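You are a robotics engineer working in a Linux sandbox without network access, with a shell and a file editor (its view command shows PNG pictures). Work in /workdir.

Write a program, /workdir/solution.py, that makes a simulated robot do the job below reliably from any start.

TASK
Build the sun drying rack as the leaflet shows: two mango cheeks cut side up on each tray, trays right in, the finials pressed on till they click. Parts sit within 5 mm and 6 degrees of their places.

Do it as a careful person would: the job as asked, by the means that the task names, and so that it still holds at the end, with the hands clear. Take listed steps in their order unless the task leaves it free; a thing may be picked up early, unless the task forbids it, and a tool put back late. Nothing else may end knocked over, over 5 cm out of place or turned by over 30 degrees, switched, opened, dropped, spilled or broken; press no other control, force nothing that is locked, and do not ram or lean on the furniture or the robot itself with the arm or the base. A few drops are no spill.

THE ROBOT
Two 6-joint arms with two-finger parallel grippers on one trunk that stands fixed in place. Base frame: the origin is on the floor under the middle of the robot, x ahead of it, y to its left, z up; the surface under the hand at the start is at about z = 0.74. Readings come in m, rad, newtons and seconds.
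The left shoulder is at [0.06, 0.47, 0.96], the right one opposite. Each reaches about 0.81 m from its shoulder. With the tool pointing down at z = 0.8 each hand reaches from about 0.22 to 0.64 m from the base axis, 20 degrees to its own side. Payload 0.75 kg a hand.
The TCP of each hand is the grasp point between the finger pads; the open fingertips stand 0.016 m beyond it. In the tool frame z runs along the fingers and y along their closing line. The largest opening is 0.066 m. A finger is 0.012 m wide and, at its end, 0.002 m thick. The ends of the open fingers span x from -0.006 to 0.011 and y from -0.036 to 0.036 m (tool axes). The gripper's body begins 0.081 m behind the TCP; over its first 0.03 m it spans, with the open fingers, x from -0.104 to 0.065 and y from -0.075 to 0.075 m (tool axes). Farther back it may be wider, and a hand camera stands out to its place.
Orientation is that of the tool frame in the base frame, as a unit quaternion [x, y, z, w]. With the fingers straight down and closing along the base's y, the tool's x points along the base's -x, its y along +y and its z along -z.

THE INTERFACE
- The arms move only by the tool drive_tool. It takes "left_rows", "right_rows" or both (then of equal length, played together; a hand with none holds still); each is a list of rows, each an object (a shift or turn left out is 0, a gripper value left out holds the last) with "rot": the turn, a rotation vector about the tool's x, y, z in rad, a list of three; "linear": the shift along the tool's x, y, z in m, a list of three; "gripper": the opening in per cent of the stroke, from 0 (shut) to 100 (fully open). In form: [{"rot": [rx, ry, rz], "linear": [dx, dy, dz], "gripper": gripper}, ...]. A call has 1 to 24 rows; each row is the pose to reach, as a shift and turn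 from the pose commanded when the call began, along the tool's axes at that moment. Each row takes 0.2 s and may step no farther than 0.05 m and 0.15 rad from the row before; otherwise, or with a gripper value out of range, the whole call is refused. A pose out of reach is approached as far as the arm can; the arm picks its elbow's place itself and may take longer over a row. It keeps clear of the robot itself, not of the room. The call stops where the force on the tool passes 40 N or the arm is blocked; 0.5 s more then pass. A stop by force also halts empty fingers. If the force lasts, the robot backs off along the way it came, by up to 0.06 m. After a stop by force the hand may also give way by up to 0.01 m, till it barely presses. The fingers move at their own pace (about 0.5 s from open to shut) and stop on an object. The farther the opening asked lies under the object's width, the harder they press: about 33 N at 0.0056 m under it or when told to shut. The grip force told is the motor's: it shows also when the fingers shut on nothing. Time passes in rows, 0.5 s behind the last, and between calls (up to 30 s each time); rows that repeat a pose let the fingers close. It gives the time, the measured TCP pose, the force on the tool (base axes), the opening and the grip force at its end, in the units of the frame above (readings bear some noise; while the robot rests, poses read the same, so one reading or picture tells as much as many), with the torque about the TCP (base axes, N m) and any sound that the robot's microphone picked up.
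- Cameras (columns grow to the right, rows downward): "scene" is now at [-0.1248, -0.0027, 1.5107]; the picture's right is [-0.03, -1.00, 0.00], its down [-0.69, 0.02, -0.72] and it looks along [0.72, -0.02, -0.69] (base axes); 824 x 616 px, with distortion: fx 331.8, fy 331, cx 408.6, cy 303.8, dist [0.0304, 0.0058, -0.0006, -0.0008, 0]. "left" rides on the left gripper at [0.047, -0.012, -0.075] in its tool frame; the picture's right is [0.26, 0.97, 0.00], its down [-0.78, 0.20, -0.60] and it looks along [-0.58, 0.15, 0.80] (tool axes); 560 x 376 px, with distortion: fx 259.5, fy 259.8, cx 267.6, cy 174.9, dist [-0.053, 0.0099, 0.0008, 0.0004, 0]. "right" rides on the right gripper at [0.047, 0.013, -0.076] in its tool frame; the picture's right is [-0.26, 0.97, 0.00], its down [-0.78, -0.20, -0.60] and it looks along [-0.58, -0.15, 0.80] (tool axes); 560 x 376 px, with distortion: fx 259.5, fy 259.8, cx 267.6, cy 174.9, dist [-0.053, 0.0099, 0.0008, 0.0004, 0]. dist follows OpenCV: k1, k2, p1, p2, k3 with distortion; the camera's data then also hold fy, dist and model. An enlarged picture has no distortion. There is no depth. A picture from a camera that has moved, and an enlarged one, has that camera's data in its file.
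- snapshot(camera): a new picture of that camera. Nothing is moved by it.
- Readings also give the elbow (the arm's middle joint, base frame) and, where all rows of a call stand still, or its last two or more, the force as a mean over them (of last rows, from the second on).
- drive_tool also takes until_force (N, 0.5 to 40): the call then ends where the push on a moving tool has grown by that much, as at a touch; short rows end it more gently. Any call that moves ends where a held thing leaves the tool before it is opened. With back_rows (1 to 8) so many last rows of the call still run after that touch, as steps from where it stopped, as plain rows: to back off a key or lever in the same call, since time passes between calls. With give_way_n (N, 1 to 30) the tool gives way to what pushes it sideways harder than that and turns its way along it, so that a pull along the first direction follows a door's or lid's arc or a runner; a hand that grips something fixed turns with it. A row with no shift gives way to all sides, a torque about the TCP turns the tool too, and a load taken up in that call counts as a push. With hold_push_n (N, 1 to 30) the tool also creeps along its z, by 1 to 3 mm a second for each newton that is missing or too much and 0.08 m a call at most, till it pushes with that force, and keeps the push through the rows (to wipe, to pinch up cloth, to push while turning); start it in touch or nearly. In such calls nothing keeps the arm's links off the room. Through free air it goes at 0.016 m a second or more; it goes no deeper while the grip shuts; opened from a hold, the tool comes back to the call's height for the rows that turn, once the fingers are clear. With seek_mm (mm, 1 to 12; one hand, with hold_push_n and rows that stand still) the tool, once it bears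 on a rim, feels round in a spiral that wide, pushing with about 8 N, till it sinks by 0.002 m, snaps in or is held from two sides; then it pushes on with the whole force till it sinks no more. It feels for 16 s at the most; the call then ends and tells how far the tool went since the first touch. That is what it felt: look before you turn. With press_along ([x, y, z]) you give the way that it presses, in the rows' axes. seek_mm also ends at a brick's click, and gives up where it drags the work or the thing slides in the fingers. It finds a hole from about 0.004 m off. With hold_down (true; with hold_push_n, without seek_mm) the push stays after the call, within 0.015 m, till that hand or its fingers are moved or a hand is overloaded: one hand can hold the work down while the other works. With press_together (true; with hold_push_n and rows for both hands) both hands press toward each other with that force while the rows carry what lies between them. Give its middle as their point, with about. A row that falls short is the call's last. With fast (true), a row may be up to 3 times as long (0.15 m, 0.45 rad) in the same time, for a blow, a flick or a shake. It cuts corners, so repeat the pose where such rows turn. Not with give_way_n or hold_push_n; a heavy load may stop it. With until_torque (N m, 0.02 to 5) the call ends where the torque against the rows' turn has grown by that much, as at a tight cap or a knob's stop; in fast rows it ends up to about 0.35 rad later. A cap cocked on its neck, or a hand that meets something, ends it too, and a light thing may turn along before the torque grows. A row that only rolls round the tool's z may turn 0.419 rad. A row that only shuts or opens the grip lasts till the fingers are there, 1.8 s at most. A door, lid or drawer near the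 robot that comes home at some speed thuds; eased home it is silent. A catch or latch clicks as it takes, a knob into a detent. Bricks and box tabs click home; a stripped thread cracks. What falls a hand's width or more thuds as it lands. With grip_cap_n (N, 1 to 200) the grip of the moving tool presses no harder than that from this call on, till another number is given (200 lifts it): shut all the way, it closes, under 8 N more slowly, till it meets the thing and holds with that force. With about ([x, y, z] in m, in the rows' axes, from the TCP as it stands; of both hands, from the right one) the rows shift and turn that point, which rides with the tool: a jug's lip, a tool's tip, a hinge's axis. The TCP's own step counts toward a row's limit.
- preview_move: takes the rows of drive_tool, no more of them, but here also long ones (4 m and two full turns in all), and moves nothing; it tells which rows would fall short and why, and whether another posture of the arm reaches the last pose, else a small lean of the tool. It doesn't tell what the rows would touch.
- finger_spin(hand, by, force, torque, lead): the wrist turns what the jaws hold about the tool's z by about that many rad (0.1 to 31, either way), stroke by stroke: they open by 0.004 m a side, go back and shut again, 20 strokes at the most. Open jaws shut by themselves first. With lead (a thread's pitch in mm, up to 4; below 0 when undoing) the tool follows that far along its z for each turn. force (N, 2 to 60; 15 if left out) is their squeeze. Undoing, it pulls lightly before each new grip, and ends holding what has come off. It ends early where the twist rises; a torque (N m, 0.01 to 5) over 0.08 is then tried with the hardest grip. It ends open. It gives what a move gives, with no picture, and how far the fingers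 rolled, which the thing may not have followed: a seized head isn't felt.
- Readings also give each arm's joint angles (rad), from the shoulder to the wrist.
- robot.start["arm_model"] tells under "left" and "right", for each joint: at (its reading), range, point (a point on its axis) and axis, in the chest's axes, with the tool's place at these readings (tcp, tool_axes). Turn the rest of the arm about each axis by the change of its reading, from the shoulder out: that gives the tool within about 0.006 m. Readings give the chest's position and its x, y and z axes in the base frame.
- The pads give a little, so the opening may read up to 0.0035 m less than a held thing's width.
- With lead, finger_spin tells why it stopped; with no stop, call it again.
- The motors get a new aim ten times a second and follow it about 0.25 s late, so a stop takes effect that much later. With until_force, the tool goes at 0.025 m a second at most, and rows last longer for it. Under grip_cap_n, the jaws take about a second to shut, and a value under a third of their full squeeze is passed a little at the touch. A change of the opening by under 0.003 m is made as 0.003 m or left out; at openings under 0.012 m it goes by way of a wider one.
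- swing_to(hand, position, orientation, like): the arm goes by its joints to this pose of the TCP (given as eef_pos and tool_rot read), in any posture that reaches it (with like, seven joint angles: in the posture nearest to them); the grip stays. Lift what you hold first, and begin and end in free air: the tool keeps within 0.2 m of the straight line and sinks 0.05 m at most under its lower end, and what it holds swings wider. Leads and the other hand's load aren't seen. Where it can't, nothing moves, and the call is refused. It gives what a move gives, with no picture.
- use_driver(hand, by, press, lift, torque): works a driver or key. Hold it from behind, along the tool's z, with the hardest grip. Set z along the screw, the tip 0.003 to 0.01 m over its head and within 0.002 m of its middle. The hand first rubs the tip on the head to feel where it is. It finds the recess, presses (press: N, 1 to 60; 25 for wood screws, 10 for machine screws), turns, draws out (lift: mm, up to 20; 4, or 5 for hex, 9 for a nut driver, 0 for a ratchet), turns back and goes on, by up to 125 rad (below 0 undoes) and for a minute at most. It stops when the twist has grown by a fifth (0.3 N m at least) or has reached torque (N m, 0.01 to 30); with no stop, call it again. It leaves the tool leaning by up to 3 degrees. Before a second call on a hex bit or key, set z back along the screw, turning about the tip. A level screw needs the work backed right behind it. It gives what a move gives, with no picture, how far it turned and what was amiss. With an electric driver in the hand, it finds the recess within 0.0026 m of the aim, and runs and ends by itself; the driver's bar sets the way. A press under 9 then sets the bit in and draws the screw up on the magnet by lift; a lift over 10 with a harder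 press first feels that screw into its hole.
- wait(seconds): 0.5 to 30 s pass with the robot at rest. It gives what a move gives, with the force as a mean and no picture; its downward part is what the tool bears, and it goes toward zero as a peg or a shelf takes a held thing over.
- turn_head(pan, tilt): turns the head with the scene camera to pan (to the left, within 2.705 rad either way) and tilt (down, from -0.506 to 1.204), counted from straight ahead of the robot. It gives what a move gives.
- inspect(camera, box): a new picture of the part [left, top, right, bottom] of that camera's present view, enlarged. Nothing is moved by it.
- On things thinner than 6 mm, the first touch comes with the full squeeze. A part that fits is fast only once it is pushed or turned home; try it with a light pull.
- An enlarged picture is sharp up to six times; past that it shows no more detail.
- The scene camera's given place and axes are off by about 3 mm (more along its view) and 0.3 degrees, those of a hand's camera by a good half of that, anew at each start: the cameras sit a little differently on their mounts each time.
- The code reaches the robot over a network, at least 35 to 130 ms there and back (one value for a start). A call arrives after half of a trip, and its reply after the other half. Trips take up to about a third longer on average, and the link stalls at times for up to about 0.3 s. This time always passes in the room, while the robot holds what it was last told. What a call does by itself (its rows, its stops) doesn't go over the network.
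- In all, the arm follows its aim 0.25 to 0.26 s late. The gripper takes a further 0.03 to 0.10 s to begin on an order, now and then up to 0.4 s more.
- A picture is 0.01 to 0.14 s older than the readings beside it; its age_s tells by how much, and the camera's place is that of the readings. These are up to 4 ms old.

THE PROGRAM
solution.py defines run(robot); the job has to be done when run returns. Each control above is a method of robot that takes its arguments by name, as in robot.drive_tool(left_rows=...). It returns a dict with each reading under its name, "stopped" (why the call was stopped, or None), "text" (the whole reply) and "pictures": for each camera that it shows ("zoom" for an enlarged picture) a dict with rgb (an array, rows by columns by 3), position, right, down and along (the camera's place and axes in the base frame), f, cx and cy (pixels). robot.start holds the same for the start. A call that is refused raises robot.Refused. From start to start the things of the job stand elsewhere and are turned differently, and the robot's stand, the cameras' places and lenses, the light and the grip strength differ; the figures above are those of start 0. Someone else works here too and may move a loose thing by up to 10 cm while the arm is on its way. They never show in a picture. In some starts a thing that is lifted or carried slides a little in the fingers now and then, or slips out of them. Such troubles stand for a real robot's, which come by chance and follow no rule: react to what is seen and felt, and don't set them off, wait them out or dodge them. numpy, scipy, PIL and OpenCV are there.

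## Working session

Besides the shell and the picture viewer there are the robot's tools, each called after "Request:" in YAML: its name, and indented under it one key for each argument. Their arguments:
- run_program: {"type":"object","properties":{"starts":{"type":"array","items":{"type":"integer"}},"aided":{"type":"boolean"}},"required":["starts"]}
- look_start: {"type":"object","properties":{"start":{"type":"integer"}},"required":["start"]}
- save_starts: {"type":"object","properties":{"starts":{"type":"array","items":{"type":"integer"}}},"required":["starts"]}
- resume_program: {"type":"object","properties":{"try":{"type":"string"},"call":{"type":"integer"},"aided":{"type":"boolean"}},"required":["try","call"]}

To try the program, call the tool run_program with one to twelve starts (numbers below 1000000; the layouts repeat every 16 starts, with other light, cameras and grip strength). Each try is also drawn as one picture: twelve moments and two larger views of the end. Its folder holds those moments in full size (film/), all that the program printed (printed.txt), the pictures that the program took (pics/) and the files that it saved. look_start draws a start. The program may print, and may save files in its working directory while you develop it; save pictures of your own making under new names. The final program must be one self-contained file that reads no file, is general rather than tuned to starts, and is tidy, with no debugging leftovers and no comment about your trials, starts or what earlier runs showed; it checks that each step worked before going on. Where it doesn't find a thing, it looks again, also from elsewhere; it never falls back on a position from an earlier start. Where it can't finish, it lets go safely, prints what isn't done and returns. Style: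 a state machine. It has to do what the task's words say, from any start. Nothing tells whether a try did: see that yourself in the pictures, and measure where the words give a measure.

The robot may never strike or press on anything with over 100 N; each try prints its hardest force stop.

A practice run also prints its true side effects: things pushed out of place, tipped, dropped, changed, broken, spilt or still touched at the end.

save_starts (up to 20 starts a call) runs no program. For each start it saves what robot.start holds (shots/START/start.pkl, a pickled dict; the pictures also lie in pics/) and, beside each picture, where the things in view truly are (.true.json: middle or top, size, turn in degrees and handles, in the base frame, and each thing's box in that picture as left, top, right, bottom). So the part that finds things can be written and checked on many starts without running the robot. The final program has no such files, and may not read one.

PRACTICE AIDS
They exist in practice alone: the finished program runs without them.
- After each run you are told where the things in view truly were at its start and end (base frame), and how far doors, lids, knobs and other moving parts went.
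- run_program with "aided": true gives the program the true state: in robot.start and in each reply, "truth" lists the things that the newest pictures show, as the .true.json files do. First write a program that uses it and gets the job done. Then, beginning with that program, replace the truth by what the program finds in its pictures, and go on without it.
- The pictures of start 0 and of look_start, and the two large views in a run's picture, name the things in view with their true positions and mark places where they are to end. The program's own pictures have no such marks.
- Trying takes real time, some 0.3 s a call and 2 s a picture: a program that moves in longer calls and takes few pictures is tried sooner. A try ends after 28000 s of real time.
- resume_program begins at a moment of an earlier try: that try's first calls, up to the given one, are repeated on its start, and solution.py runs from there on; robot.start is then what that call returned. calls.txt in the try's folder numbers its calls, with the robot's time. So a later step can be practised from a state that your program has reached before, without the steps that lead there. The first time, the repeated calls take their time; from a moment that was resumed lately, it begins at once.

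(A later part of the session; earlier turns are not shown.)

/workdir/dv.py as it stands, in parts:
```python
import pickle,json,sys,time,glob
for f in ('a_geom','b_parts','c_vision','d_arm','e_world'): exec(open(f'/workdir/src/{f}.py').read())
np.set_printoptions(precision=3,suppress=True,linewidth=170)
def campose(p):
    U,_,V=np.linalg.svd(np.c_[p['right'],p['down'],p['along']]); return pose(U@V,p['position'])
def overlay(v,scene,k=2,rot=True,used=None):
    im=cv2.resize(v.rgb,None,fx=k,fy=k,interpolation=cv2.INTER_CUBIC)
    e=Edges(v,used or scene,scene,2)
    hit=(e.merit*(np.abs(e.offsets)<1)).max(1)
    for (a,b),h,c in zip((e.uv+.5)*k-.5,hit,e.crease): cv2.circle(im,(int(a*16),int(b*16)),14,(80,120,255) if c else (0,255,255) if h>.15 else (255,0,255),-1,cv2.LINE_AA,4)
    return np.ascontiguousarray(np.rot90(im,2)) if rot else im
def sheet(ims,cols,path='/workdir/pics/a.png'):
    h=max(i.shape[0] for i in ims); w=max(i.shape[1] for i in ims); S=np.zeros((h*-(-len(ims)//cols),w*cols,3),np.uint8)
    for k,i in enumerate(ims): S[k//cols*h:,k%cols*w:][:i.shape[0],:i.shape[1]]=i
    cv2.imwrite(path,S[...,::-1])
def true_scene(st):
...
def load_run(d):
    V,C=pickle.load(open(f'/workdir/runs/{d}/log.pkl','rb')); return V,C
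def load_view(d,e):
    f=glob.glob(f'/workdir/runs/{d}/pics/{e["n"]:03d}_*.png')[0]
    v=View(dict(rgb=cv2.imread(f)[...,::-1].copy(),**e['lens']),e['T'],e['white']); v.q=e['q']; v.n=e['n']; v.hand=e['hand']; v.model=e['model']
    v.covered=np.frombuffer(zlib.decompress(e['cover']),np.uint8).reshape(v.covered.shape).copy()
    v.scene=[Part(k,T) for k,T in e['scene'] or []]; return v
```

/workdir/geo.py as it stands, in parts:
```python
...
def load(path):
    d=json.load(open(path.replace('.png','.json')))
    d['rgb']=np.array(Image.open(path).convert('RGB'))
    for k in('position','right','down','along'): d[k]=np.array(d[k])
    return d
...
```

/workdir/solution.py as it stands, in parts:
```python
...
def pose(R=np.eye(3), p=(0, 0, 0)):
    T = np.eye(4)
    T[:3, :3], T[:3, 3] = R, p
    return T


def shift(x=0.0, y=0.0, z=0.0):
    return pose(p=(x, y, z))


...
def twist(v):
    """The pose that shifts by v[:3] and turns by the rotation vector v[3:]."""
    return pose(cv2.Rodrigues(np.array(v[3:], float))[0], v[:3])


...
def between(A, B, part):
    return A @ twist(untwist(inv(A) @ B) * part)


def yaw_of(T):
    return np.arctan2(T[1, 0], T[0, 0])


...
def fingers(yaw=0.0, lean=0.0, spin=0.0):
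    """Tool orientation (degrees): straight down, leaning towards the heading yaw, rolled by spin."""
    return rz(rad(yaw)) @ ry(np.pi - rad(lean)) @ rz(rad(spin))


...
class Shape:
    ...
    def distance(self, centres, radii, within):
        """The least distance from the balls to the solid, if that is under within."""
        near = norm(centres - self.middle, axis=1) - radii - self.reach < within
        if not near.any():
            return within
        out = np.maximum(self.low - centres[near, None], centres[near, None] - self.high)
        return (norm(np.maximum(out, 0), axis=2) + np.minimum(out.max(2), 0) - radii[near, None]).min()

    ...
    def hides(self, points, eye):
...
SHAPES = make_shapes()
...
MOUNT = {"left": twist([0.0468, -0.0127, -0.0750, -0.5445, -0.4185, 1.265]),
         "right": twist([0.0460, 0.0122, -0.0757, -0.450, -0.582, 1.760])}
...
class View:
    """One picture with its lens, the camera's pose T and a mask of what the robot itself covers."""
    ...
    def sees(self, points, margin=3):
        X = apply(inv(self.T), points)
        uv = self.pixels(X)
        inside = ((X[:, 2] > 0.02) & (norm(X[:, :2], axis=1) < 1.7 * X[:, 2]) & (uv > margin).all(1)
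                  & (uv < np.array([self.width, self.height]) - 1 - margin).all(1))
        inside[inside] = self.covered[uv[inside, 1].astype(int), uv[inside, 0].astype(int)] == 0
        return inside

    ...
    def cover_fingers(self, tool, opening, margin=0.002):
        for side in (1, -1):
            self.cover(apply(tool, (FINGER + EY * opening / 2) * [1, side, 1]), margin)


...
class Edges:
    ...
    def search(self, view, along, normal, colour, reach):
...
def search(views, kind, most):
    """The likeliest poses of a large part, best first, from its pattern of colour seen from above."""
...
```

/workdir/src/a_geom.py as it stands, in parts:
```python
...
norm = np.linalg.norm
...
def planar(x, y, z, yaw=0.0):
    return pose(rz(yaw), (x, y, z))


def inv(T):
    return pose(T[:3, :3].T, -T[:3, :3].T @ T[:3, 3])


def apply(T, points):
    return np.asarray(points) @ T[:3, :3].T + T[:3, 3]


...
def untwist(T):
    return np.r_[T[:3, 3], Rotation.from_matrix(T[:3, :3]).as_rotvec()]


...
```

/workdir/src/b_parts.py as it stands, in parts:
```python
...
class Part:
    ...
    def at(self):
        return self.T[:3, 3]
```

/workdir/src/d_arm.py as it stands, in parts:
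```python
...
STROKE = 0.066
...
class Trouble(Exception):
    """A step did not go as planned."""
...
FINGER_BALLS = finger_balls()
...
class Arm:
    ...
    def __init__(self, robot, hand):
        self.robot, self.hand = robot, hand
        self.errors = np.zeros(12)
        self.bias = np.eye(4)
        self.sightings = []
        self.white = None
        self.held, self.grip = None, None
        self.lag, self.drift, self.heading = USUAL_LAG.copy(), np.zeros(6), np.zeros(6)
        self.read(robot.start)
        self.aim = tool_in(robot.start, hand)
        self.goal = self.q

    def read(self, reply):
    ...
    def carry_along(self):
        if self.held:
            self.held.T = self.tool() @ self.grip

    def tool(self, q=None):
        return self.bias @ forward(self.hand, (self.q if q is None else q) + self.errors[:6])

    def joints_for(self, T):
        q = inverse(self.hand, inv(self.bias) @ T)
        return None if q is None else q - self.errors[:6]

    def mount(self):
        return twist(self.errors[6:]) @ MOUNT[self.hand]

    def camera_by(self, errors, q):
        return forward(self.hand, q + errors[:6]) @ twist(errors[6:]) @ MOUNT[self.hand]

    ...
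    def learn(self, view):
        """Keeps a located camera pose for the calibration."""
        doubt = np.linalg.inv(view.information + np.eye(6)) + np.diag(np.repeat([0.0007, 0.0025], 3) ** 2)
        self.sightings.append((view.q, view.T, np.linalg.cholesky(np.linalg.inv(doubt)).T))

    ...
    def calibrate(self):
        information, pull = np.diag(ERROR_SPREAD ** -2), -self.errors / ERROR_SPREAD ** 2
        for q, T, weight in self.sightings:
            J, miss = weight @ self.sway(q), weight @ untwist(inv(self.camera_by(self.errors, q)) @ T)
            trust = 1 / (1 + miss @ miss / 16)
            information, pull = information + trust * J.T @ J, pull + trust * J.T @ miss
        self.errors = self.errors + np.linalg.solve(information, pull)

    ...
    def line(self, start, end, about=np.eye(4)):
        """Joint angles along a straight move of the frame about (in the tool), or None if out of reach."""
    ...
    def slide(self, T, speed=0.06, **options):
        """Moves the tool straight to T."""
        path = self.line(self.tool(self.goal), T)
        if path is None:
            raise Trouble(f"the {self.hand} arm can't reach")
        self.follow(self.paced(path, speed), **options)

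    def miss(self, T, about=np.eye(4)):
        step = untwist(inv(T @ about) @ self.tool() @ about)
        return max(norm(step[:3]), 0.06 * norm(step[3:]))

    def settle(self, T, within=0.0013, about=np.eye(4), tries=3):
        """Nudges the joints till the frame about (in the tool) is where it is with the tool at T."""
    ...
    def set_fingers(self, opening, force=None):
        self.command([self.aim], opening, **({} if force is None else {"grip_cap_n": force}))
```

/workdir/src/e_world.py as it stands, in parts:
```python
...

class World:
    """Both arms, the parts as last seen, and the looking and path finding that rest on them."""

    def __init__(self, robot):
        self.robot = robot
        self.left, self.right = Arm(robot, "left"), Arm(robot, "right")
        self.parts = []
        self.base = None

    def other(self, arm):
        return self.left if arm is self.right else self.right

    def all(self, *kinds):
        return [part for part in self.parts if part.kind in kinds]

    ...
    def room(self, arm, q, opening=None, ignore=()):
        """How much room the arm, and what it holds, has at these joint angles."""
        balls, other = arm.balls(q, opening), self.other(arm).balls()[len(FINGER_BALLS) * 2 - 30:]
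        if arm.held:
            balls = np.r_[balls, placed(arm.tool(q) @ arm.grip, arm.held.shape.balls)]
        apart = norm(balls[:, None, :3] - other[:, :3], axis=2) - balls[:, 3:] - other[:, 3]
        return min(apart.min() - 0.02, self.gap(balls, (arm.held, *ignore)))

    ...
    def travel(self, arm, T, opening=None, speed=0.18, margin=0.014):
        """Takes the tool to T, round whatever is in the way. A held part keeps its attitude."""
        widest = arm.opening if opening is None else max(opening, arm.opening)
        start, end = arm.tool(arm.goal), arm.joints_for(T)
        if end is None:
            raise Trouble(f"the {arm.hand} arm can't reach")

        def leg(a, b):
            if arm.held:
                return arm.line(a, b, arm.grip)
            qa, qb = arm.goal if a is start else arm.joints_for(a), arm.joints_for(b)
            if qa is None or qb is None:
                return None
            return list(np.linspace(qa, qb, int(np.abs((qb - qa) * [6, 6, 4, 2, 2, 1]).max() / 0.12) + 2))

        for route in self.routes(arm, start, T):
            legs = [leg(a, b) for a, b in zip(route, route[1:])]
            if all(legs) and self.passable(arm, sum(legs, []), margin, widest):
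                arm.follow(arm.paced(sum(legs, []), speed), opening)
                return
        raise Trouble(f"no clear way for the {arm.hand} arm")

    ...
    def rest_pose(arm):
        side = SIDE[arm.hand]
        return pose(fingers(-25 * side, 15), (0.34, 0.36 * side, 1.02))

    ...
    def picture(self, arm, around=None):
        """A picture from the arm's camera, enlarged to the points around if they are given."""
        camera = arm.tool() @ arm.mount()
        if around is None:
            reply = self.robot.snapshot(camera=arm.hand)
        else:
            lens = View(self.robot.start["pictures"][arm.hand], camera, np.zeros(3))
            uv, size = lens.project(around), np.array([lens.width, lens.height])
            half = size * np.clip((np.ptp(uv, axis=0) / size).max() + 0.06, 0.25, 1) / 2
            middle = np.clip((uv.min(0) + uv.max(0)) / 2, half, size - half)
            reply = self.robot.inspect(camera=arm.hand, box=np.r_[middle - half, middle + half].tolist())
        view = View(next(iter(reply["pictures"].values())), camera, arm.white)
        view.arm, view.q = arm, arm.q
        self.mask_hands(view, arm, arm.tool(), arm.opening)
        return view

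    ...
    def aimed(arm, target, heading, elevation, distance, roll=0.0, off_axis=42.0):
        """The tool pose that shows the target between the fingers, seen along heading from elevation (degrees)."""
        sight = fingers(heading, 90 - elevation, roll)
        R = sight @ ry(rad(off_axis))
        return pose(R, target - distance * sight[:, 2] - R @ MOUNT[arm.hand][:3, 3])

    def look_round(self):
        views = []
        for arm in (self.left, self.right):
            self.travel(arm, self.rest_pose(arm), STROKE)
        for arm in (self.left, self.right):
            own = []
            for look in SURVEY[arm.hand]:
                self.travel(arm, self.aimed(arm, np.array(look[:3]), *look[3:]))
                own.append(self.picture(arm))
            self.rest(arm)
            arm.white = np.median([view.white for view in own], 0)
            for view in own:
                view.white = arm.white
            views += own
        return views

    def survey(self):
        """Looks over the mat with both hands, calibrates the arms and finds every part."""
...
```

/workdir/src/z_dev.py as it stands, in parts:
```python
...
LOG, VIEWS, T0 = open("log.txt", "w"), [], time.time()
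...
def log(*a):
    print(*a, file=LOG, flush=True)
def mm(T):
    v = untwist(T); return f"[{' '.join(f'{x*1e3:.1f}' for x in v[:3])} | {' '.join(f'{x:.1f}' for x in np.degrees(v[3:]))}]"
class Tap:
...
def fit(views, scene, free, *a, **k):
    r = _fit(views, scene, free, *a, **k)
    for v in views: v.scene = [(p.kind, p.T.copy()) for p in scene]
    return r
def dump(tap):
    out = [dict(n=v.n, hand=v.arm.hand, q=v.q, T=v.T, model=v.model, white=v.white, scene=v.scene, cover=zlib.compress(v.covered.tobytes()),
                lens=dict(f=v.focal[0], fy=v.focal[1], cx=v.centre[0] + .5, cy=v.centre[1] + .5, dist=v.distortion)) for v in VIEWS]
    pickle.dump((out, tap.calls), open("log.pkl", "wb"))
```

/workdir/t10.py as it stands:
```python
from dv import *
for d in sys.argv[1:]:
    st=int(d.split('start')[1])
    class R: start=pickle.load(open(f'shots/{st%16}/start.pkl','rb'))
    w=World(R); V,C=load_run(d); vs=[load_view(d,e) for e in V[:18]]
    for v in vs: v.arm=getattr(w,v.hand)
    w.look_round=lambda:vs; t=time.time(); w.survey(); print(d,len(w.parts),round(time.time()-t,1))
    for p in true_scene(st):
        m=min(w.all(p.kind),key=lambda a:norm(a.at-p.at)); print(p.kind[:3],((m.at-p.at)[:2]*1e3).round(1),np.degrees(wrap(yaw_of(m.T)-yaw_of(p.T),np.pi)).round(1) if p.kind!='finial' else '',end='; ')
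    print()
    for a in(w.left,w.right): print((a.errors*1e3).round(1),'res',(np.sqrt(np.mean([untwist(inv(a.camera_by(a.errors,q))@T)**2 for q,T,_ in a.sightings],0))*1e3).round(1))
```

```bash
cd /workdir && python3 - <<'E'
s=open('dv.py').read()
s=s.replace("""open(f'/workdir/runs/{d}/log.pkl','rb')); return V,C""","""open(f'/workdir/runs/{d}/log.pkl','rb'))
    F=sorted((f for f in glob.glob(f'/workdir/runs/{d}/pics/*.png') if '/000_' not in f),key=lambda f:int(f.split('/')[-1].split('_')[0]))
    for e,f in zip(V[::-1],F[::-1]): e['file']=f
    return V,C""").replace("""    f=glob.glob(f'/workdir/runs/{d}/pics/{e["n"]:03d}_*.png')[0]\n""","    f=e['file']\n")
open('dv.py','w').write(s)
E
python3 t10.py 006_start5 006_start14
```

```text
006_start5 20 20.2
bas [4.6 4.7] 0.5; mat [4.7 3.8] 0.6; lad [4.9 4.4] 0.6; hol [4.3 4.3] 0.7; lad [5.6 4.4] 0.6; hol [5.  4.2] 0.6; tra [1.  4.7] 0.5; che [4.6 2. ] -0.3; che [5.  3.1] 1.3; tra [-0.7  4.8] 0.7; che [5.9 2. ] -0.6; che [6.3 2.7] 0.8; tra [-0.9  3. ] 0.7; che [7.1 1.8] -0.8; che [7.5 2.7] -0.0; roo [7.  4.7] 1.0; fin [0.4 2.5] ; fin [0.6 3.4] ; fin [2.4 2.9] ; fin [1.6 3.8] ; 
[ 33.  -13.6   9.8 -82.1  -1.7  22.8   0.8   1.4   1.    3.8   0.2   0.2] res [0.4 0.4 0.7 1.7 1.5 2. ]
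[ 13.3  -4.3   5.2  -8.  -43.    3.5   2.    0.1   2.1   1.6   0.9   0. ] res [0.3 0.2 0.5 1.  1.1 1. ]
006_start14 20 17.5
bas [  2.9 -12.1] -1.7; mat [  2.7 -12.4] -1.6; lad [ -1.8 -12. ] -1.5; hol [ -2.1 -11.9] -1.4; lad [ -3.6 -12. ] -1.6; hol [ -3.9 -12.1] -1.6; tra [  6.8 -11.5] -1.7; che [-1.5 -6.3] -1.8; che [ 0.2 -8.2] -2.0; tra [ 11.5 -11.5] -1.6; che [-5.9 -6.4] -3.6; che [-5.3 -8.7] -1.4; tra [11.4 -5.9] -1.4; che [-9.6 -5.8] -1.3; che [-8.8 -8.2] -4.1; roo [ -7.3 -13.1] -1.5; fin [ 7.9 -5.7] ; fin [ 8.5 -7. ] ; fin [ 4.2 -6.3] ; fin [ 6.7 -6.9] ; 
[ -35.1   -3.6    5.3   15.8 -100.9   34.4    0.4   -0.3   -2.7    2.7    0.3    0.3] res [0.3 0.3 0.3 1.4 1.5 0.7]
[-44.1 -10.8  13.6  51.   29.4  73.2   2.6  -0.1  -0.1  -0.6  -1.4   0.7] res [0.3 0.2 0.2 0.7 1.3 0.8]
```

```bash
cd /workdir && cat >> t10.py <<'E'
    # move map rigidly onto the truth and recalibrate
    tr=true_scene(st); A=np.array([min(w.all(p.kind),key=lambda a:norm(a.at-p.at)).at[:2] for p in tr]); B=np.array([p.at[:2] for p in tr])
    r=least_squares(lambda x:(apply(planar(x[0],x[1],0,x[2]),np.c_[A,0*A[:,0]])[:,:2]-B).ravel(),np.zeros(3)); G=planar(r.x[0],r.x[1],0,r.x[2]); print('rigid',r.x,'rms',r.fun.std())
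    for a in(w.left,w.right):
        a.sightings=[(q,G@T,W) for q,T,W in a.sightings]
        for _ in range(8): a.calibrate()
        print((a.errors*1e3).round(1),'res',(np.sqrt(np.mean([untwist(inv(a.camera_by(a.errors,q))@T)**2 for q,T,_ in a.sightings],0))*1e3).round(1))
E
python3 t10.py 006_start14 | tail -5; grep -E "chest" runs/006_start14/log.txt | head -2; python3 -c "
import pickle
for s in range(16):
    st=pickle.load(open(f'/workdir/shots/{s}/start.pkl','rb')); print(s,st['chest position'],st['chest axes'][0],st['arm_model']['left']['point'][1],st['arm_model']['right']['point'][1])" | sed -n '6p;15p'
```

```text
[ -35.1   -3.6    5.3   15.8 -100.9   34.4    0.4   -0.3   -2.7    2.7    0.3    0.3] res [0.3 0.3 0.3 1.4 1.5 0.7]
[-44.1 -10.8  13.6  51.   29.4  73.2   2.6  -0.1  -0.1  -0.6  -1.4   0.7] res [0.3 0.2 0.2 0.7 1.3 0.8]
rigid [-0.004 -0.003  0.028] rms 0.0004237434995790063
[ -33.7  -28.9   44.    21.2 -112.9    5.5    2.9   -2.2   -3.2    3.6    1.2    0.1] res [2.3 1.3 1.  6.5 4.5 2.6]
[-28.4   4.9  -9.1  51.9  35.8  60.4   0.8  -1.7   0.8   0.4  -1.7   0.6] res [1.3 0.9 1.1 2.9 3.  1.7]
5 [0.0, -0.0001, 0.9599] [1.0, 0.0, 0.0] [0.06, 0.47, 0.0] [0.06, -0.47, 0.0]
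14 [0.0001, -0.0002, 0.9598] [1.0, 0.0, 0.0] [0.06, 0.47, 0.0] [0.06, -0.47, 0.0]
```

```bash
cd /workdir
cat >> src/e_world.py <<'E'
E
python3 - <<'E'
s=open('/workdir/src/e_world.py').read()
s=s.replace('''        widest = arm.opening if opening is None else max(opening, arm.opening)
''','''        widest = arm.opening if opening is None else max(opening, arm.opening)
        arm.bias = np.eye(4)
''')
s=s.replace('''    def look_round(self):''','''    def viewpoint(self, arm, points, heading, elevation, distance):
        """A clear tool pose, near the wished sight line, from which most of the points show."""
        target = (points.min(0) + points.max(0)) / 2
        lens = View(self.robot.start["pictures"][arm.hand], np.eye(4), np.zeros(3))
        lens.cover_fingers(inv(MOUNT[arm.hand]), STROKE)
        others = self.other(arm).balls()
        best, least = None, np.inf
        for cost, turn, rise, farther, roll, off_axis in VIEW_CHANGES:
            if cost >= least:
                break
            T = self.aimed(arm, target, heading + turn, elevation + rise, distance * farther, roll, off_axis)
            q = arm.joints_for(T)
            if q is None or q[2] < 0.55 or q[4] < 0.25:
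                continue
            lens.T = T @ arm.mount()
            shown, eye = lens.sees(points, 12), lens.T[:3, 3]
            if cost + 12 * (1 - shown.mean()) >= least or self.room(arm, q, STROKE) < 0.016:
                continue
            way = points - eye
            along = np.clip((others[:, :3] - eye) @ way.T / (way * way).sum(1), 0, 0.97)
            shown &= (norm(eye + along[..., None] * way - others[:, None, :3], axis=2) > others[:, 3:]).all(0)
            for part in self.parts:
                back = inv(part.T)
                shown &= ~part.shape.hides(apply(back, points - 0.05 * way), apply(back, eye))
            if cost + 12 * (1 - shown.mean()) < least:
                best, least = T, cost + 12 * (1 - shown.mean())
        if best is None:
            raise Trouble(f"the {arm.hand} hand finds no place to look from")
        return best

    def look_at(self, arm, points, heading, elevation, distance):
        """Brings the camera to the points; heading is counted from the rack's own front to back."""
        heading += np.degrees(yaw_of(self.base.T))
        self.travel(arm, self.viewpoint(arm, points, heading, elevation, distance), STROKE)

    def locate(self, views, free=None, reach=5):
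        """Fits the views to the scene, and the free parts to the views; the last view corrects its arm."""
        shares = fit(views, self.parts, free or {}, reach=reach)
        for view in views:
            view.arm.learn(view)
        arm = views[-1].arm
        arm.calibrate()
        arm.bias = views[-1].T @ inv(arm.camera_by(arm.errors, arm.q))
        return shares

    def look_round(self):''')
s=s.replace('''

class World:''','''# Departures from a wished view, the mildest first: cost, heading, elevation, distance factor, roll, angle off the tool.
VIEW_CHANGES = sorted((abs(turn) / 20 + abs(rise) / 12 + abs(farther - 1) * 4 + abs(roll) / 40 + abs(off - 44) / 16,
                       turn, rise, farther, roll, off)
                      for turn in (0, 12, -12, 25, -25, 40, -40, 60, -60) for rise in (0, 8, -8, 18, -16)
                      for farther in (1, 0.85, 1.2, 1.5) for roll in (0, 25, -25) for off in (44, 34, 54, 24))


class World:''',1)
open('/workdir/src/e_world.py','w').write(s)
E
cat > src/f_skills.py <<'E'
# ---------------------------------------------------------------- handling parts

IN_HAND = np.array([0.003, 0.003, 0.003, 0.04, 0.04, 0.04])
STEADY = np.array([0.0007, 0.0007, 0.0007, 0.006, 0.006, 0.006])
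FULL_FORCE = 200


class Grasp:
    """A tool pose in a part's frame: point (mm) lies depth (mm) behind the fingertips, on a part width (mm) wide."""

    def __init__(self, point, R, depth, width, cost=0.0, slack=14):
        self.T = pose(R, np.array(point) / 1000) @ shift(-0.002, 0, depth / 1000 - 0.016)
        self.width, self.cost = width / 1000, cost
        self.opening = min(STROKE, (width + slack) / 1000)


def corners(part, T=None):
    low, high = part.shape.low.min(0), part.shape.high.max(0)
    return apply(part.T if T is None else T, [np.where([i & 1, i & 2, i & 4], high, low) for i in range(8)])


def strain(q):
    """A cost for postures that are nearly stretched or have a nearly straight wrist."""
    return max(0, 0.8 - q[2]) * 6 + max(0, 0.3 - q[4]) * 6


class Hands(World):
    """Picking up, carrying, watching and putting down."""

    def reach_cost(self, arm, part, T, grasp, ups=(0, 0.025), margin=0.003):
        """What it costs to hold the part by the grasp at T and above it; infinite if that can't be done."""
        qs = [arm.joints_for(shift(z=up) @ T @ grasp.T) for up in ups]
        if any(q is None for q in qs):
            return np.inf
        balls = arm.balls(qs[0], grasp.opening)
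        body = balls[2 * len(FINGER_BALLS):]
        gap = min(self.gap(body, (part,)), part.shape.distance(apply(inv(T), body[:, :3]), body[:, 3], 1),
                  self.gap(balls, (part, *self.all("mat"))) + 0.002)
        return max(strain(q) for q in qs) + max(0, 0.012 - gap) * 100 if gap > margin else np.inf

    def choose(self, arm, part, grasps, places):
        """The cheapest grasp that serves both where the part is and at one of the places: (cost, grasp, place)."""
        best = (np.inf, None, None)
        for grasp in sorted(grasps, key=lambda g: g.cost):
            cost = grasp.cost + self.reach_cost(arm, part, part.T, grasp) if grasp.cost < best[0] else np.inf
            for place in places if cost < best[0] else ():
                total = cost + self.reach_cost(arm, part, place, grasp)
                if total < best[0] and arm.line(shift(z=0.025) @ part.T @ grasp.T, shift(z=0.025) @ place @ grasp.T):
                    best = (total, grasp, place)
        return best

    def approach(self, arm, part, grasp):
        """The pose that the fingers come from: back along the tool and above the grasp, if there is room."""
        T = part.T @ grasp.T
        for up, back in ((0.016, 0.026), (0.03, 0.01), (0.006, 0.035), (0.035, 0)):
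            near = shift(z=up) @ T @ shift(z=-back)
            path = arm.line(near, T)
            if path and min(self.room(arm, q, grasp.opening, (part, *self.all("mat"))) for q in path) > 0:
                return near
        raise Trouble(f"no room to reach the {part.kind}")

    def pick(self, arm, part, grasp, force=FULL_FORCE):
        """Closes the fingers on the part, after one more look from close by."""
        self.travel(arm, self.approach(arm, part, grasp), grasp.opening)
        before = part.T
        count, share = self.locate([self.picture(arm)], {part: np.array([0.003, 0.003, 0, 0, 0, 0.03])})[part]
        log("pick", part.kind, count, round(share, 2), mm(inv(before) @ part.T))
        T = part.T @ grasp.T
        arm.slide(between(T, arm.tool(arm.goal), 0.3), 0.05)
        arm.settle(between(T, arm.tool(arm.goal), 1), 0.002, tries=1)
        arm.slide(T, 0.03)
        arm.settle(T, 0.002, tries=2)
        log("  at grasp", mm(inv(T) @ arm.tool()))
        arm.set_fingers(0, force)
        log("  closed", arm.opening, arm.reply[arm.hand + "_gripper_force"], mm(inv(T) @ arm.tool()))
        if abs(arm.opening + 0.0015 - grasp.width) > 0.004:
            arm.set_fingers(grasp.opening)
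            raise Trouble(f"the fingers missed the {part.kind}")
        self.take(arm, part, grasp)

    @staticmethod
    def take(arm, part, grasp):
        """Notes how the part lies in the closed fingers: they centre it and turn it along their pads."""
        step = untwist(inv(arm.tool()) @ part.T @ grasp.T) * [1, 0, 1, 0.5, 1, 0.5]
        arm.held, arm.grip, arm.width = part, twist(step) @ inv(grasp.T), arm.opening
        arm.carry_along()

    @staticmethod
    def move_held(arm, T, speed=0.05, **options):
        """Moves the held part straight to T."""
        arm.slide(T @ inv(arm.grip), speed, **options)
        if arm.opening < arm.width - 0.003:
            kind, arm.held = arm.held.kind, None
            raise Trouble(f"the {kind} slipped out of the fingers")

    def lift(self, arm, height):
        self.move_held(arm, shift(z=height) @ arm.tool(arm.goal) @ arm.grip)

    def release(self, arm, opening, up=0.02, back=0.025):
        """Opens the fingers and draws them off the part."""
        arm.set_fingers(opening)
        arm.held = None
        arm.slide(shift(z=up) @ arm.tool() @ shift(z=-back), 0.05)

    def watch(self, arm, points, sights=(), spread=IN_HAND):
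        """Measures with the other hand's camera how the held part lies, from each of the sights or from where it is."""
        part, eye, views = arm.held, self.other(arm), []
        for sight in sights or [None]:
            if sight:
                self.look_at(eye, points, *sight)
            views.append(self.picture(eye, points))
        before = part.T
        for reach in (14, 5) if spread is IN_HAND else (5,):
            count, share = self.locate(views, {part: spread}, reach)[part]
        log("  watch", count, round(share, 2), "moved", mm(inv(before) @ part.T))
        arm.grip = inv(arm.tool()) @ part.T
        return share


def ladder_grasps(by_pin):
    if by_pin:
        return [Grasp((-46, 0, 175), fingers(yaw, lean), 7, 7.4, abs(lean - 40) / 40 + abs(yaw - 20) / 60)
                for yaw in range(0, 61, 10) for lean in range(30, 76, 5)]
    return [Grasp((0, 0, 154), fingers(0, lean, spin), 11, 14, abs(lean) / 60)
            for lean in range(-60, 61, 6) for spin in (0, 180)]


E
python3 - <<'E'
s=open('/workdir/src/z_dev.py').read()
s+='''
def checkpoint(w, name):
    robots = [(o, o.robot) for o in (w, w.left, w.right)]
    tap = w.robot
    for o, _ in robots: o.robot = None
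    class P(pickle.Pickler):
        def persistent_id(s, o):
            if isinstance(o, Shape): return ("shape", [k for k in SHAPES if SHAPES[k] is o][0])
            if isinstance(o, type) and o.__name__ in globals() and globals()[o.__name__] is o: return ("class", o.__name__)
    b = io.BytesIO(); P(b).dump(w)
    for o, r in robots: o.robot = r
    open(f"ck_{tap.n:04d}_{name}.pkl", "wb").write(b.getvalue()); log("== checkpoint", tap.n, name, "t", w.right.reply["t"], round(time.time() - T0))
def restore(robot, data, n):
    class U(pickle.Unpickler):
        def persistent_load(s, k): return SHAPES[k[1]] if k[0] == "shape" else globals()[k[1]]
    w = U(io.BytesIO(zlib.decompress(base64.b64decode(data)))).load(); tap = Tap(robot, n)
    for o in (w, w.left, w.right): o.robot = tap
    return w
RESUME = None
'''
open('/workdir/src/z_dev.py','w').write(s)
# lenses are kept, so that a resumed run needs no start pictures
s=open('/workdir/src/e_world.py').read()
s=s.replace('View(self.robot.start["pictures"][arm.hand], camera, np.zeros(3))','View(arm.lens, camera, np.zeros(3))').replace('View(self.robot.start["pictures"][arm.hand], np.eye(4), np.zeros(3))','View(arm.lens, np.eye(4), np.zeros(3))')
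open('/workdir/src/e_world.py','w').write(s)
s=open('/workdir/src/d_arm.py').read()
s=s.replace("""        self.white = None
        self.held, self.grip = None, None
""","""        self.white = None
        self.lens = dict(robot.start["pictures"][hand], rgb=np.zeros_like(robot.start["pictures"][hand]["rgb"]))
        self.held, self.grip, self.width = None, None, 0.0
""")
open('/workdir/src/d_arm.py','w').write(s)
s=open('/workdir/dv.py').read()
s=s.replace("'e_world')","'e_world','f_skills')").replace("def campose","log=print\ndef mm(T):\n    v=untwist(T); return np.r_[v[:3]*1e3,np.degrees(v[3:])].round(1)\ndef campose",1)
s+='''
def show(d,ns,k=1.5,cols=2,bare=False):
    V,C=load_run(d); ims=[]
    for e in V:
        if e['n'] in ns:
            v=load_view(d,e); im=overlay(v,v.scene,k) if v.scene and not bare else np.ascontiguousarray(np.rot90(cv2.resize(v.rgb,None,fx=k,fy=k,interpolation=cv2.INTER_CUBIC),2))
            cv2.putText(im,str(e['n']),(5,20),0,.7,(255,255,0),2); ims.append(im)
    sheet(ims,cols)
'''
open('/workdir/dv.py','w').write(s)
E
cat > mk.sh <<'E'
#!/bin/bash
# mk.sh x.py [checkpoint.pkl]
cd /workdir/src; cat [a-h]_*.py z_dev.py > ../solution.py
if [ -n "$2" ]; then (cd ..; python3 -c "
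import sys,zlib,base64,re
f='$2'; print('RESUME =',repr((base64.b64encode(zlib.compress(open(f,'rb').read(),9)).decode(),int(re.search(r'ck_(\d+)',f)[1]))))" >> solution.py); fi
cat "$1" >> ../solution.py; python3 -m py_compile ../solution.py
E
cat > src/x3.py <<'E'
def run(robot):
    w = restore(robot, *RESUME) if RESUME else Hands(Tap(robot)); tap = w.robot
    try:
        if not RESUME:
            w.survey(); checkpoint(w, "survey")
        a = w.right
        lad = max(w.all("ladder"), key=lambda p: p.at[1]); goal = w.base.T @ shift(0, .065, .006)
        cost, g, _ = w.choose(a, lad, ladder_grasps(True), [goal]); log(cost, mm(g.T), a.joints_for(goal @ g.T))
        w.pick(a, lad, g); w.lift(a, .028)
        w.travel(a, shift(z=.024) @ goal @ inv(a.grip), speed=.1)
        pts = np.r_[corners(lad), corners(w.base)[4:]]
        w.watch(a, pts, [(-20, 20, .27), (-75, 20, .27)])
        log("grip", mm(g.T @ a.grip))
        for k in range(3):
            H = shift(z=.020) @ goal
            w.move_held(a, H); a.settle(H @ inv(a.grip), .0008, a.grip); log("hover", mm(inv(goal) @ lad.T))
            w.watch(a, pts, spread=STEADY); log("  seen", mm(inv(goal) @ lad.T))
            if a.miss(H @ inv(a.grip), a.grip) < .0012: break
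        checkpoint(w, "hover")
        for z in (.013, .006, -.003):
            w.move_held(a, shift(z=z) @ goal, .02, free=False); log("down", z, mm(inv(goal) @ lad.T), a.reply["right_wrist_force"])
            w.watch(a, pts); log("  seen", mm(inv(goal) @ lad.T))
        w.release(a, .025)
        w.locate([w.picture(w.left, pts)], {lad: IN_HAND}); log("end", mm(inv(goal) @ lad.T))
    except Exception:
        traceback.print_exc(); log(traceback.format_exc())
    dump(tap)
E
./mk.sh x3.py; cat > t11.py <<'E'
from dv import *
for st in(0,1,3,5,10):
    class R: start=pickle.load(open(f'shots/{st%16}/start.pkl','rb'))
    w=Hands(R); w.parts=true_scene(st); w.base=w.parts[0]
    for a in(w.left,w.right): a.q=a.goal=a.joints_for(w.rest_pose(a))
    a=w.right; lad=max(w.all('ladder'),key=lambda p:p.at[1]); goal=w.base.T@shift(0,.065,.006); t=time.time()
    c,g,_=w.choose(a,lad,ladder_grasps(True),[goal]); z=g.T[:3,2]; print(st,c,np.degrees([np.arctan2(z[1],z[0]),np.arccos(-z[2])]),a.joints_for(goal@g.T),w.approach(a,lad,g)[:3,3],round(time.time()-t,1))
    lad.T=shift(z=.024)@goal; a.q=a.joints_for(lad.T@g.T); a.opening=.007; pts=np.r_[corners(lad),corners(w.base)[4:]]
    for s in[(-20,20,.27),(-75,20,.27)]:
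        t=time.time(); T=w.viewpoint(w.left,pts,*s); print('   ',(T@MOUNT['left'])[:3,3]-w.base.at,round(time.time()-t,1))
E
python3 t11.py
```

```text
0 0.25 [20. 50.] [ 0.974  0.847  0.887 -0.699  0.77   0.978] [ 0.505 -0.161  0.965] 0.0
    [-0.258  0.161  0.229] 0.7
    [-0.074  0.276  0.271] 0.3
1 0.0 [20. 40.] [ 1.021  0.796  0.897 -0.52   0.936  0.875] [ 0.459 -0.159  0.969] 0.0
    [-0.258  0.161  0.229] 0.8
    [-0.074  0.276  0.271] 0.3
3 0.0 [20. 40.] [ 0.97   0.619  1.22  -0.557  0.786  0.917] [ 0.459 -0.209  0.969] 0.0
    [-0.258  0.161  0.229] 0.7
    [-0.074  0.276  0.271] 0.3
5 0.2518978368774616 [20. 45.] [ 0.837  0.848  0.841 -0.486  0.791  0.715] [ 0.557 -0.21   0.967] 0.0
    [-0.258  0.161  0.229] 0.5
    [-0.074  0.276  0.271] 0.2
10 0.0 [20. 40.] [ 0.894  0.739  1.003 -0.467  0.834  0.762] [ 0.509 -0.209  0.969] 0.0
    [-0.258  0.161  0.229] 0.6
    [-0.074  0.276  0.271] 0.2
```

```bash
cd /workdir && ls && cat mk.sh && wc -l src/*.py
```

```text
__pycache__
cal2.pkl
coll.py
dv.py
geo.py
kin.py
mk.sh
mlib.py
parts0.py
pics
runs
shots
solution.py
src
start0
t1.py
t10.py
t11.py
t2.py
t3.py
t3b.py
t4.py
t5.py
t6.py
t7.py
t8.py
t9.py
tile.py
views2.pkl
vis.py
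#!/bin/bash
# mk.sh x.py [checkpoint.pkl]
cd /workdir/src; cat [a-h]_*.py z_dev.py > ../solution.py
if [ -n "$2" ]; then (cd ..; python3 -c "
import sys,zlib,base64,re
f='$2'; print('RESUME =',repr((base64.b64encode(zlib.compress(open(f,'rb').read(),9)).decode(),int(re.search(r'ck_(\d+)',f)[1]))))" >> solution.py); fi
cat "$1" >> ../solution.py; python3 -m py_compile ../solution.py
  139 src/a_geom.py
  124 src/b_parts.py
  250 src/c_vision.py
  198 src/d_arm.py
  308 src/e_world.py
  127 src/f_skills.py
   21 src/x1.py
   20 src/x2.py
   27 src/x3.py
   51 src/z_dev.py
 1265 total
```

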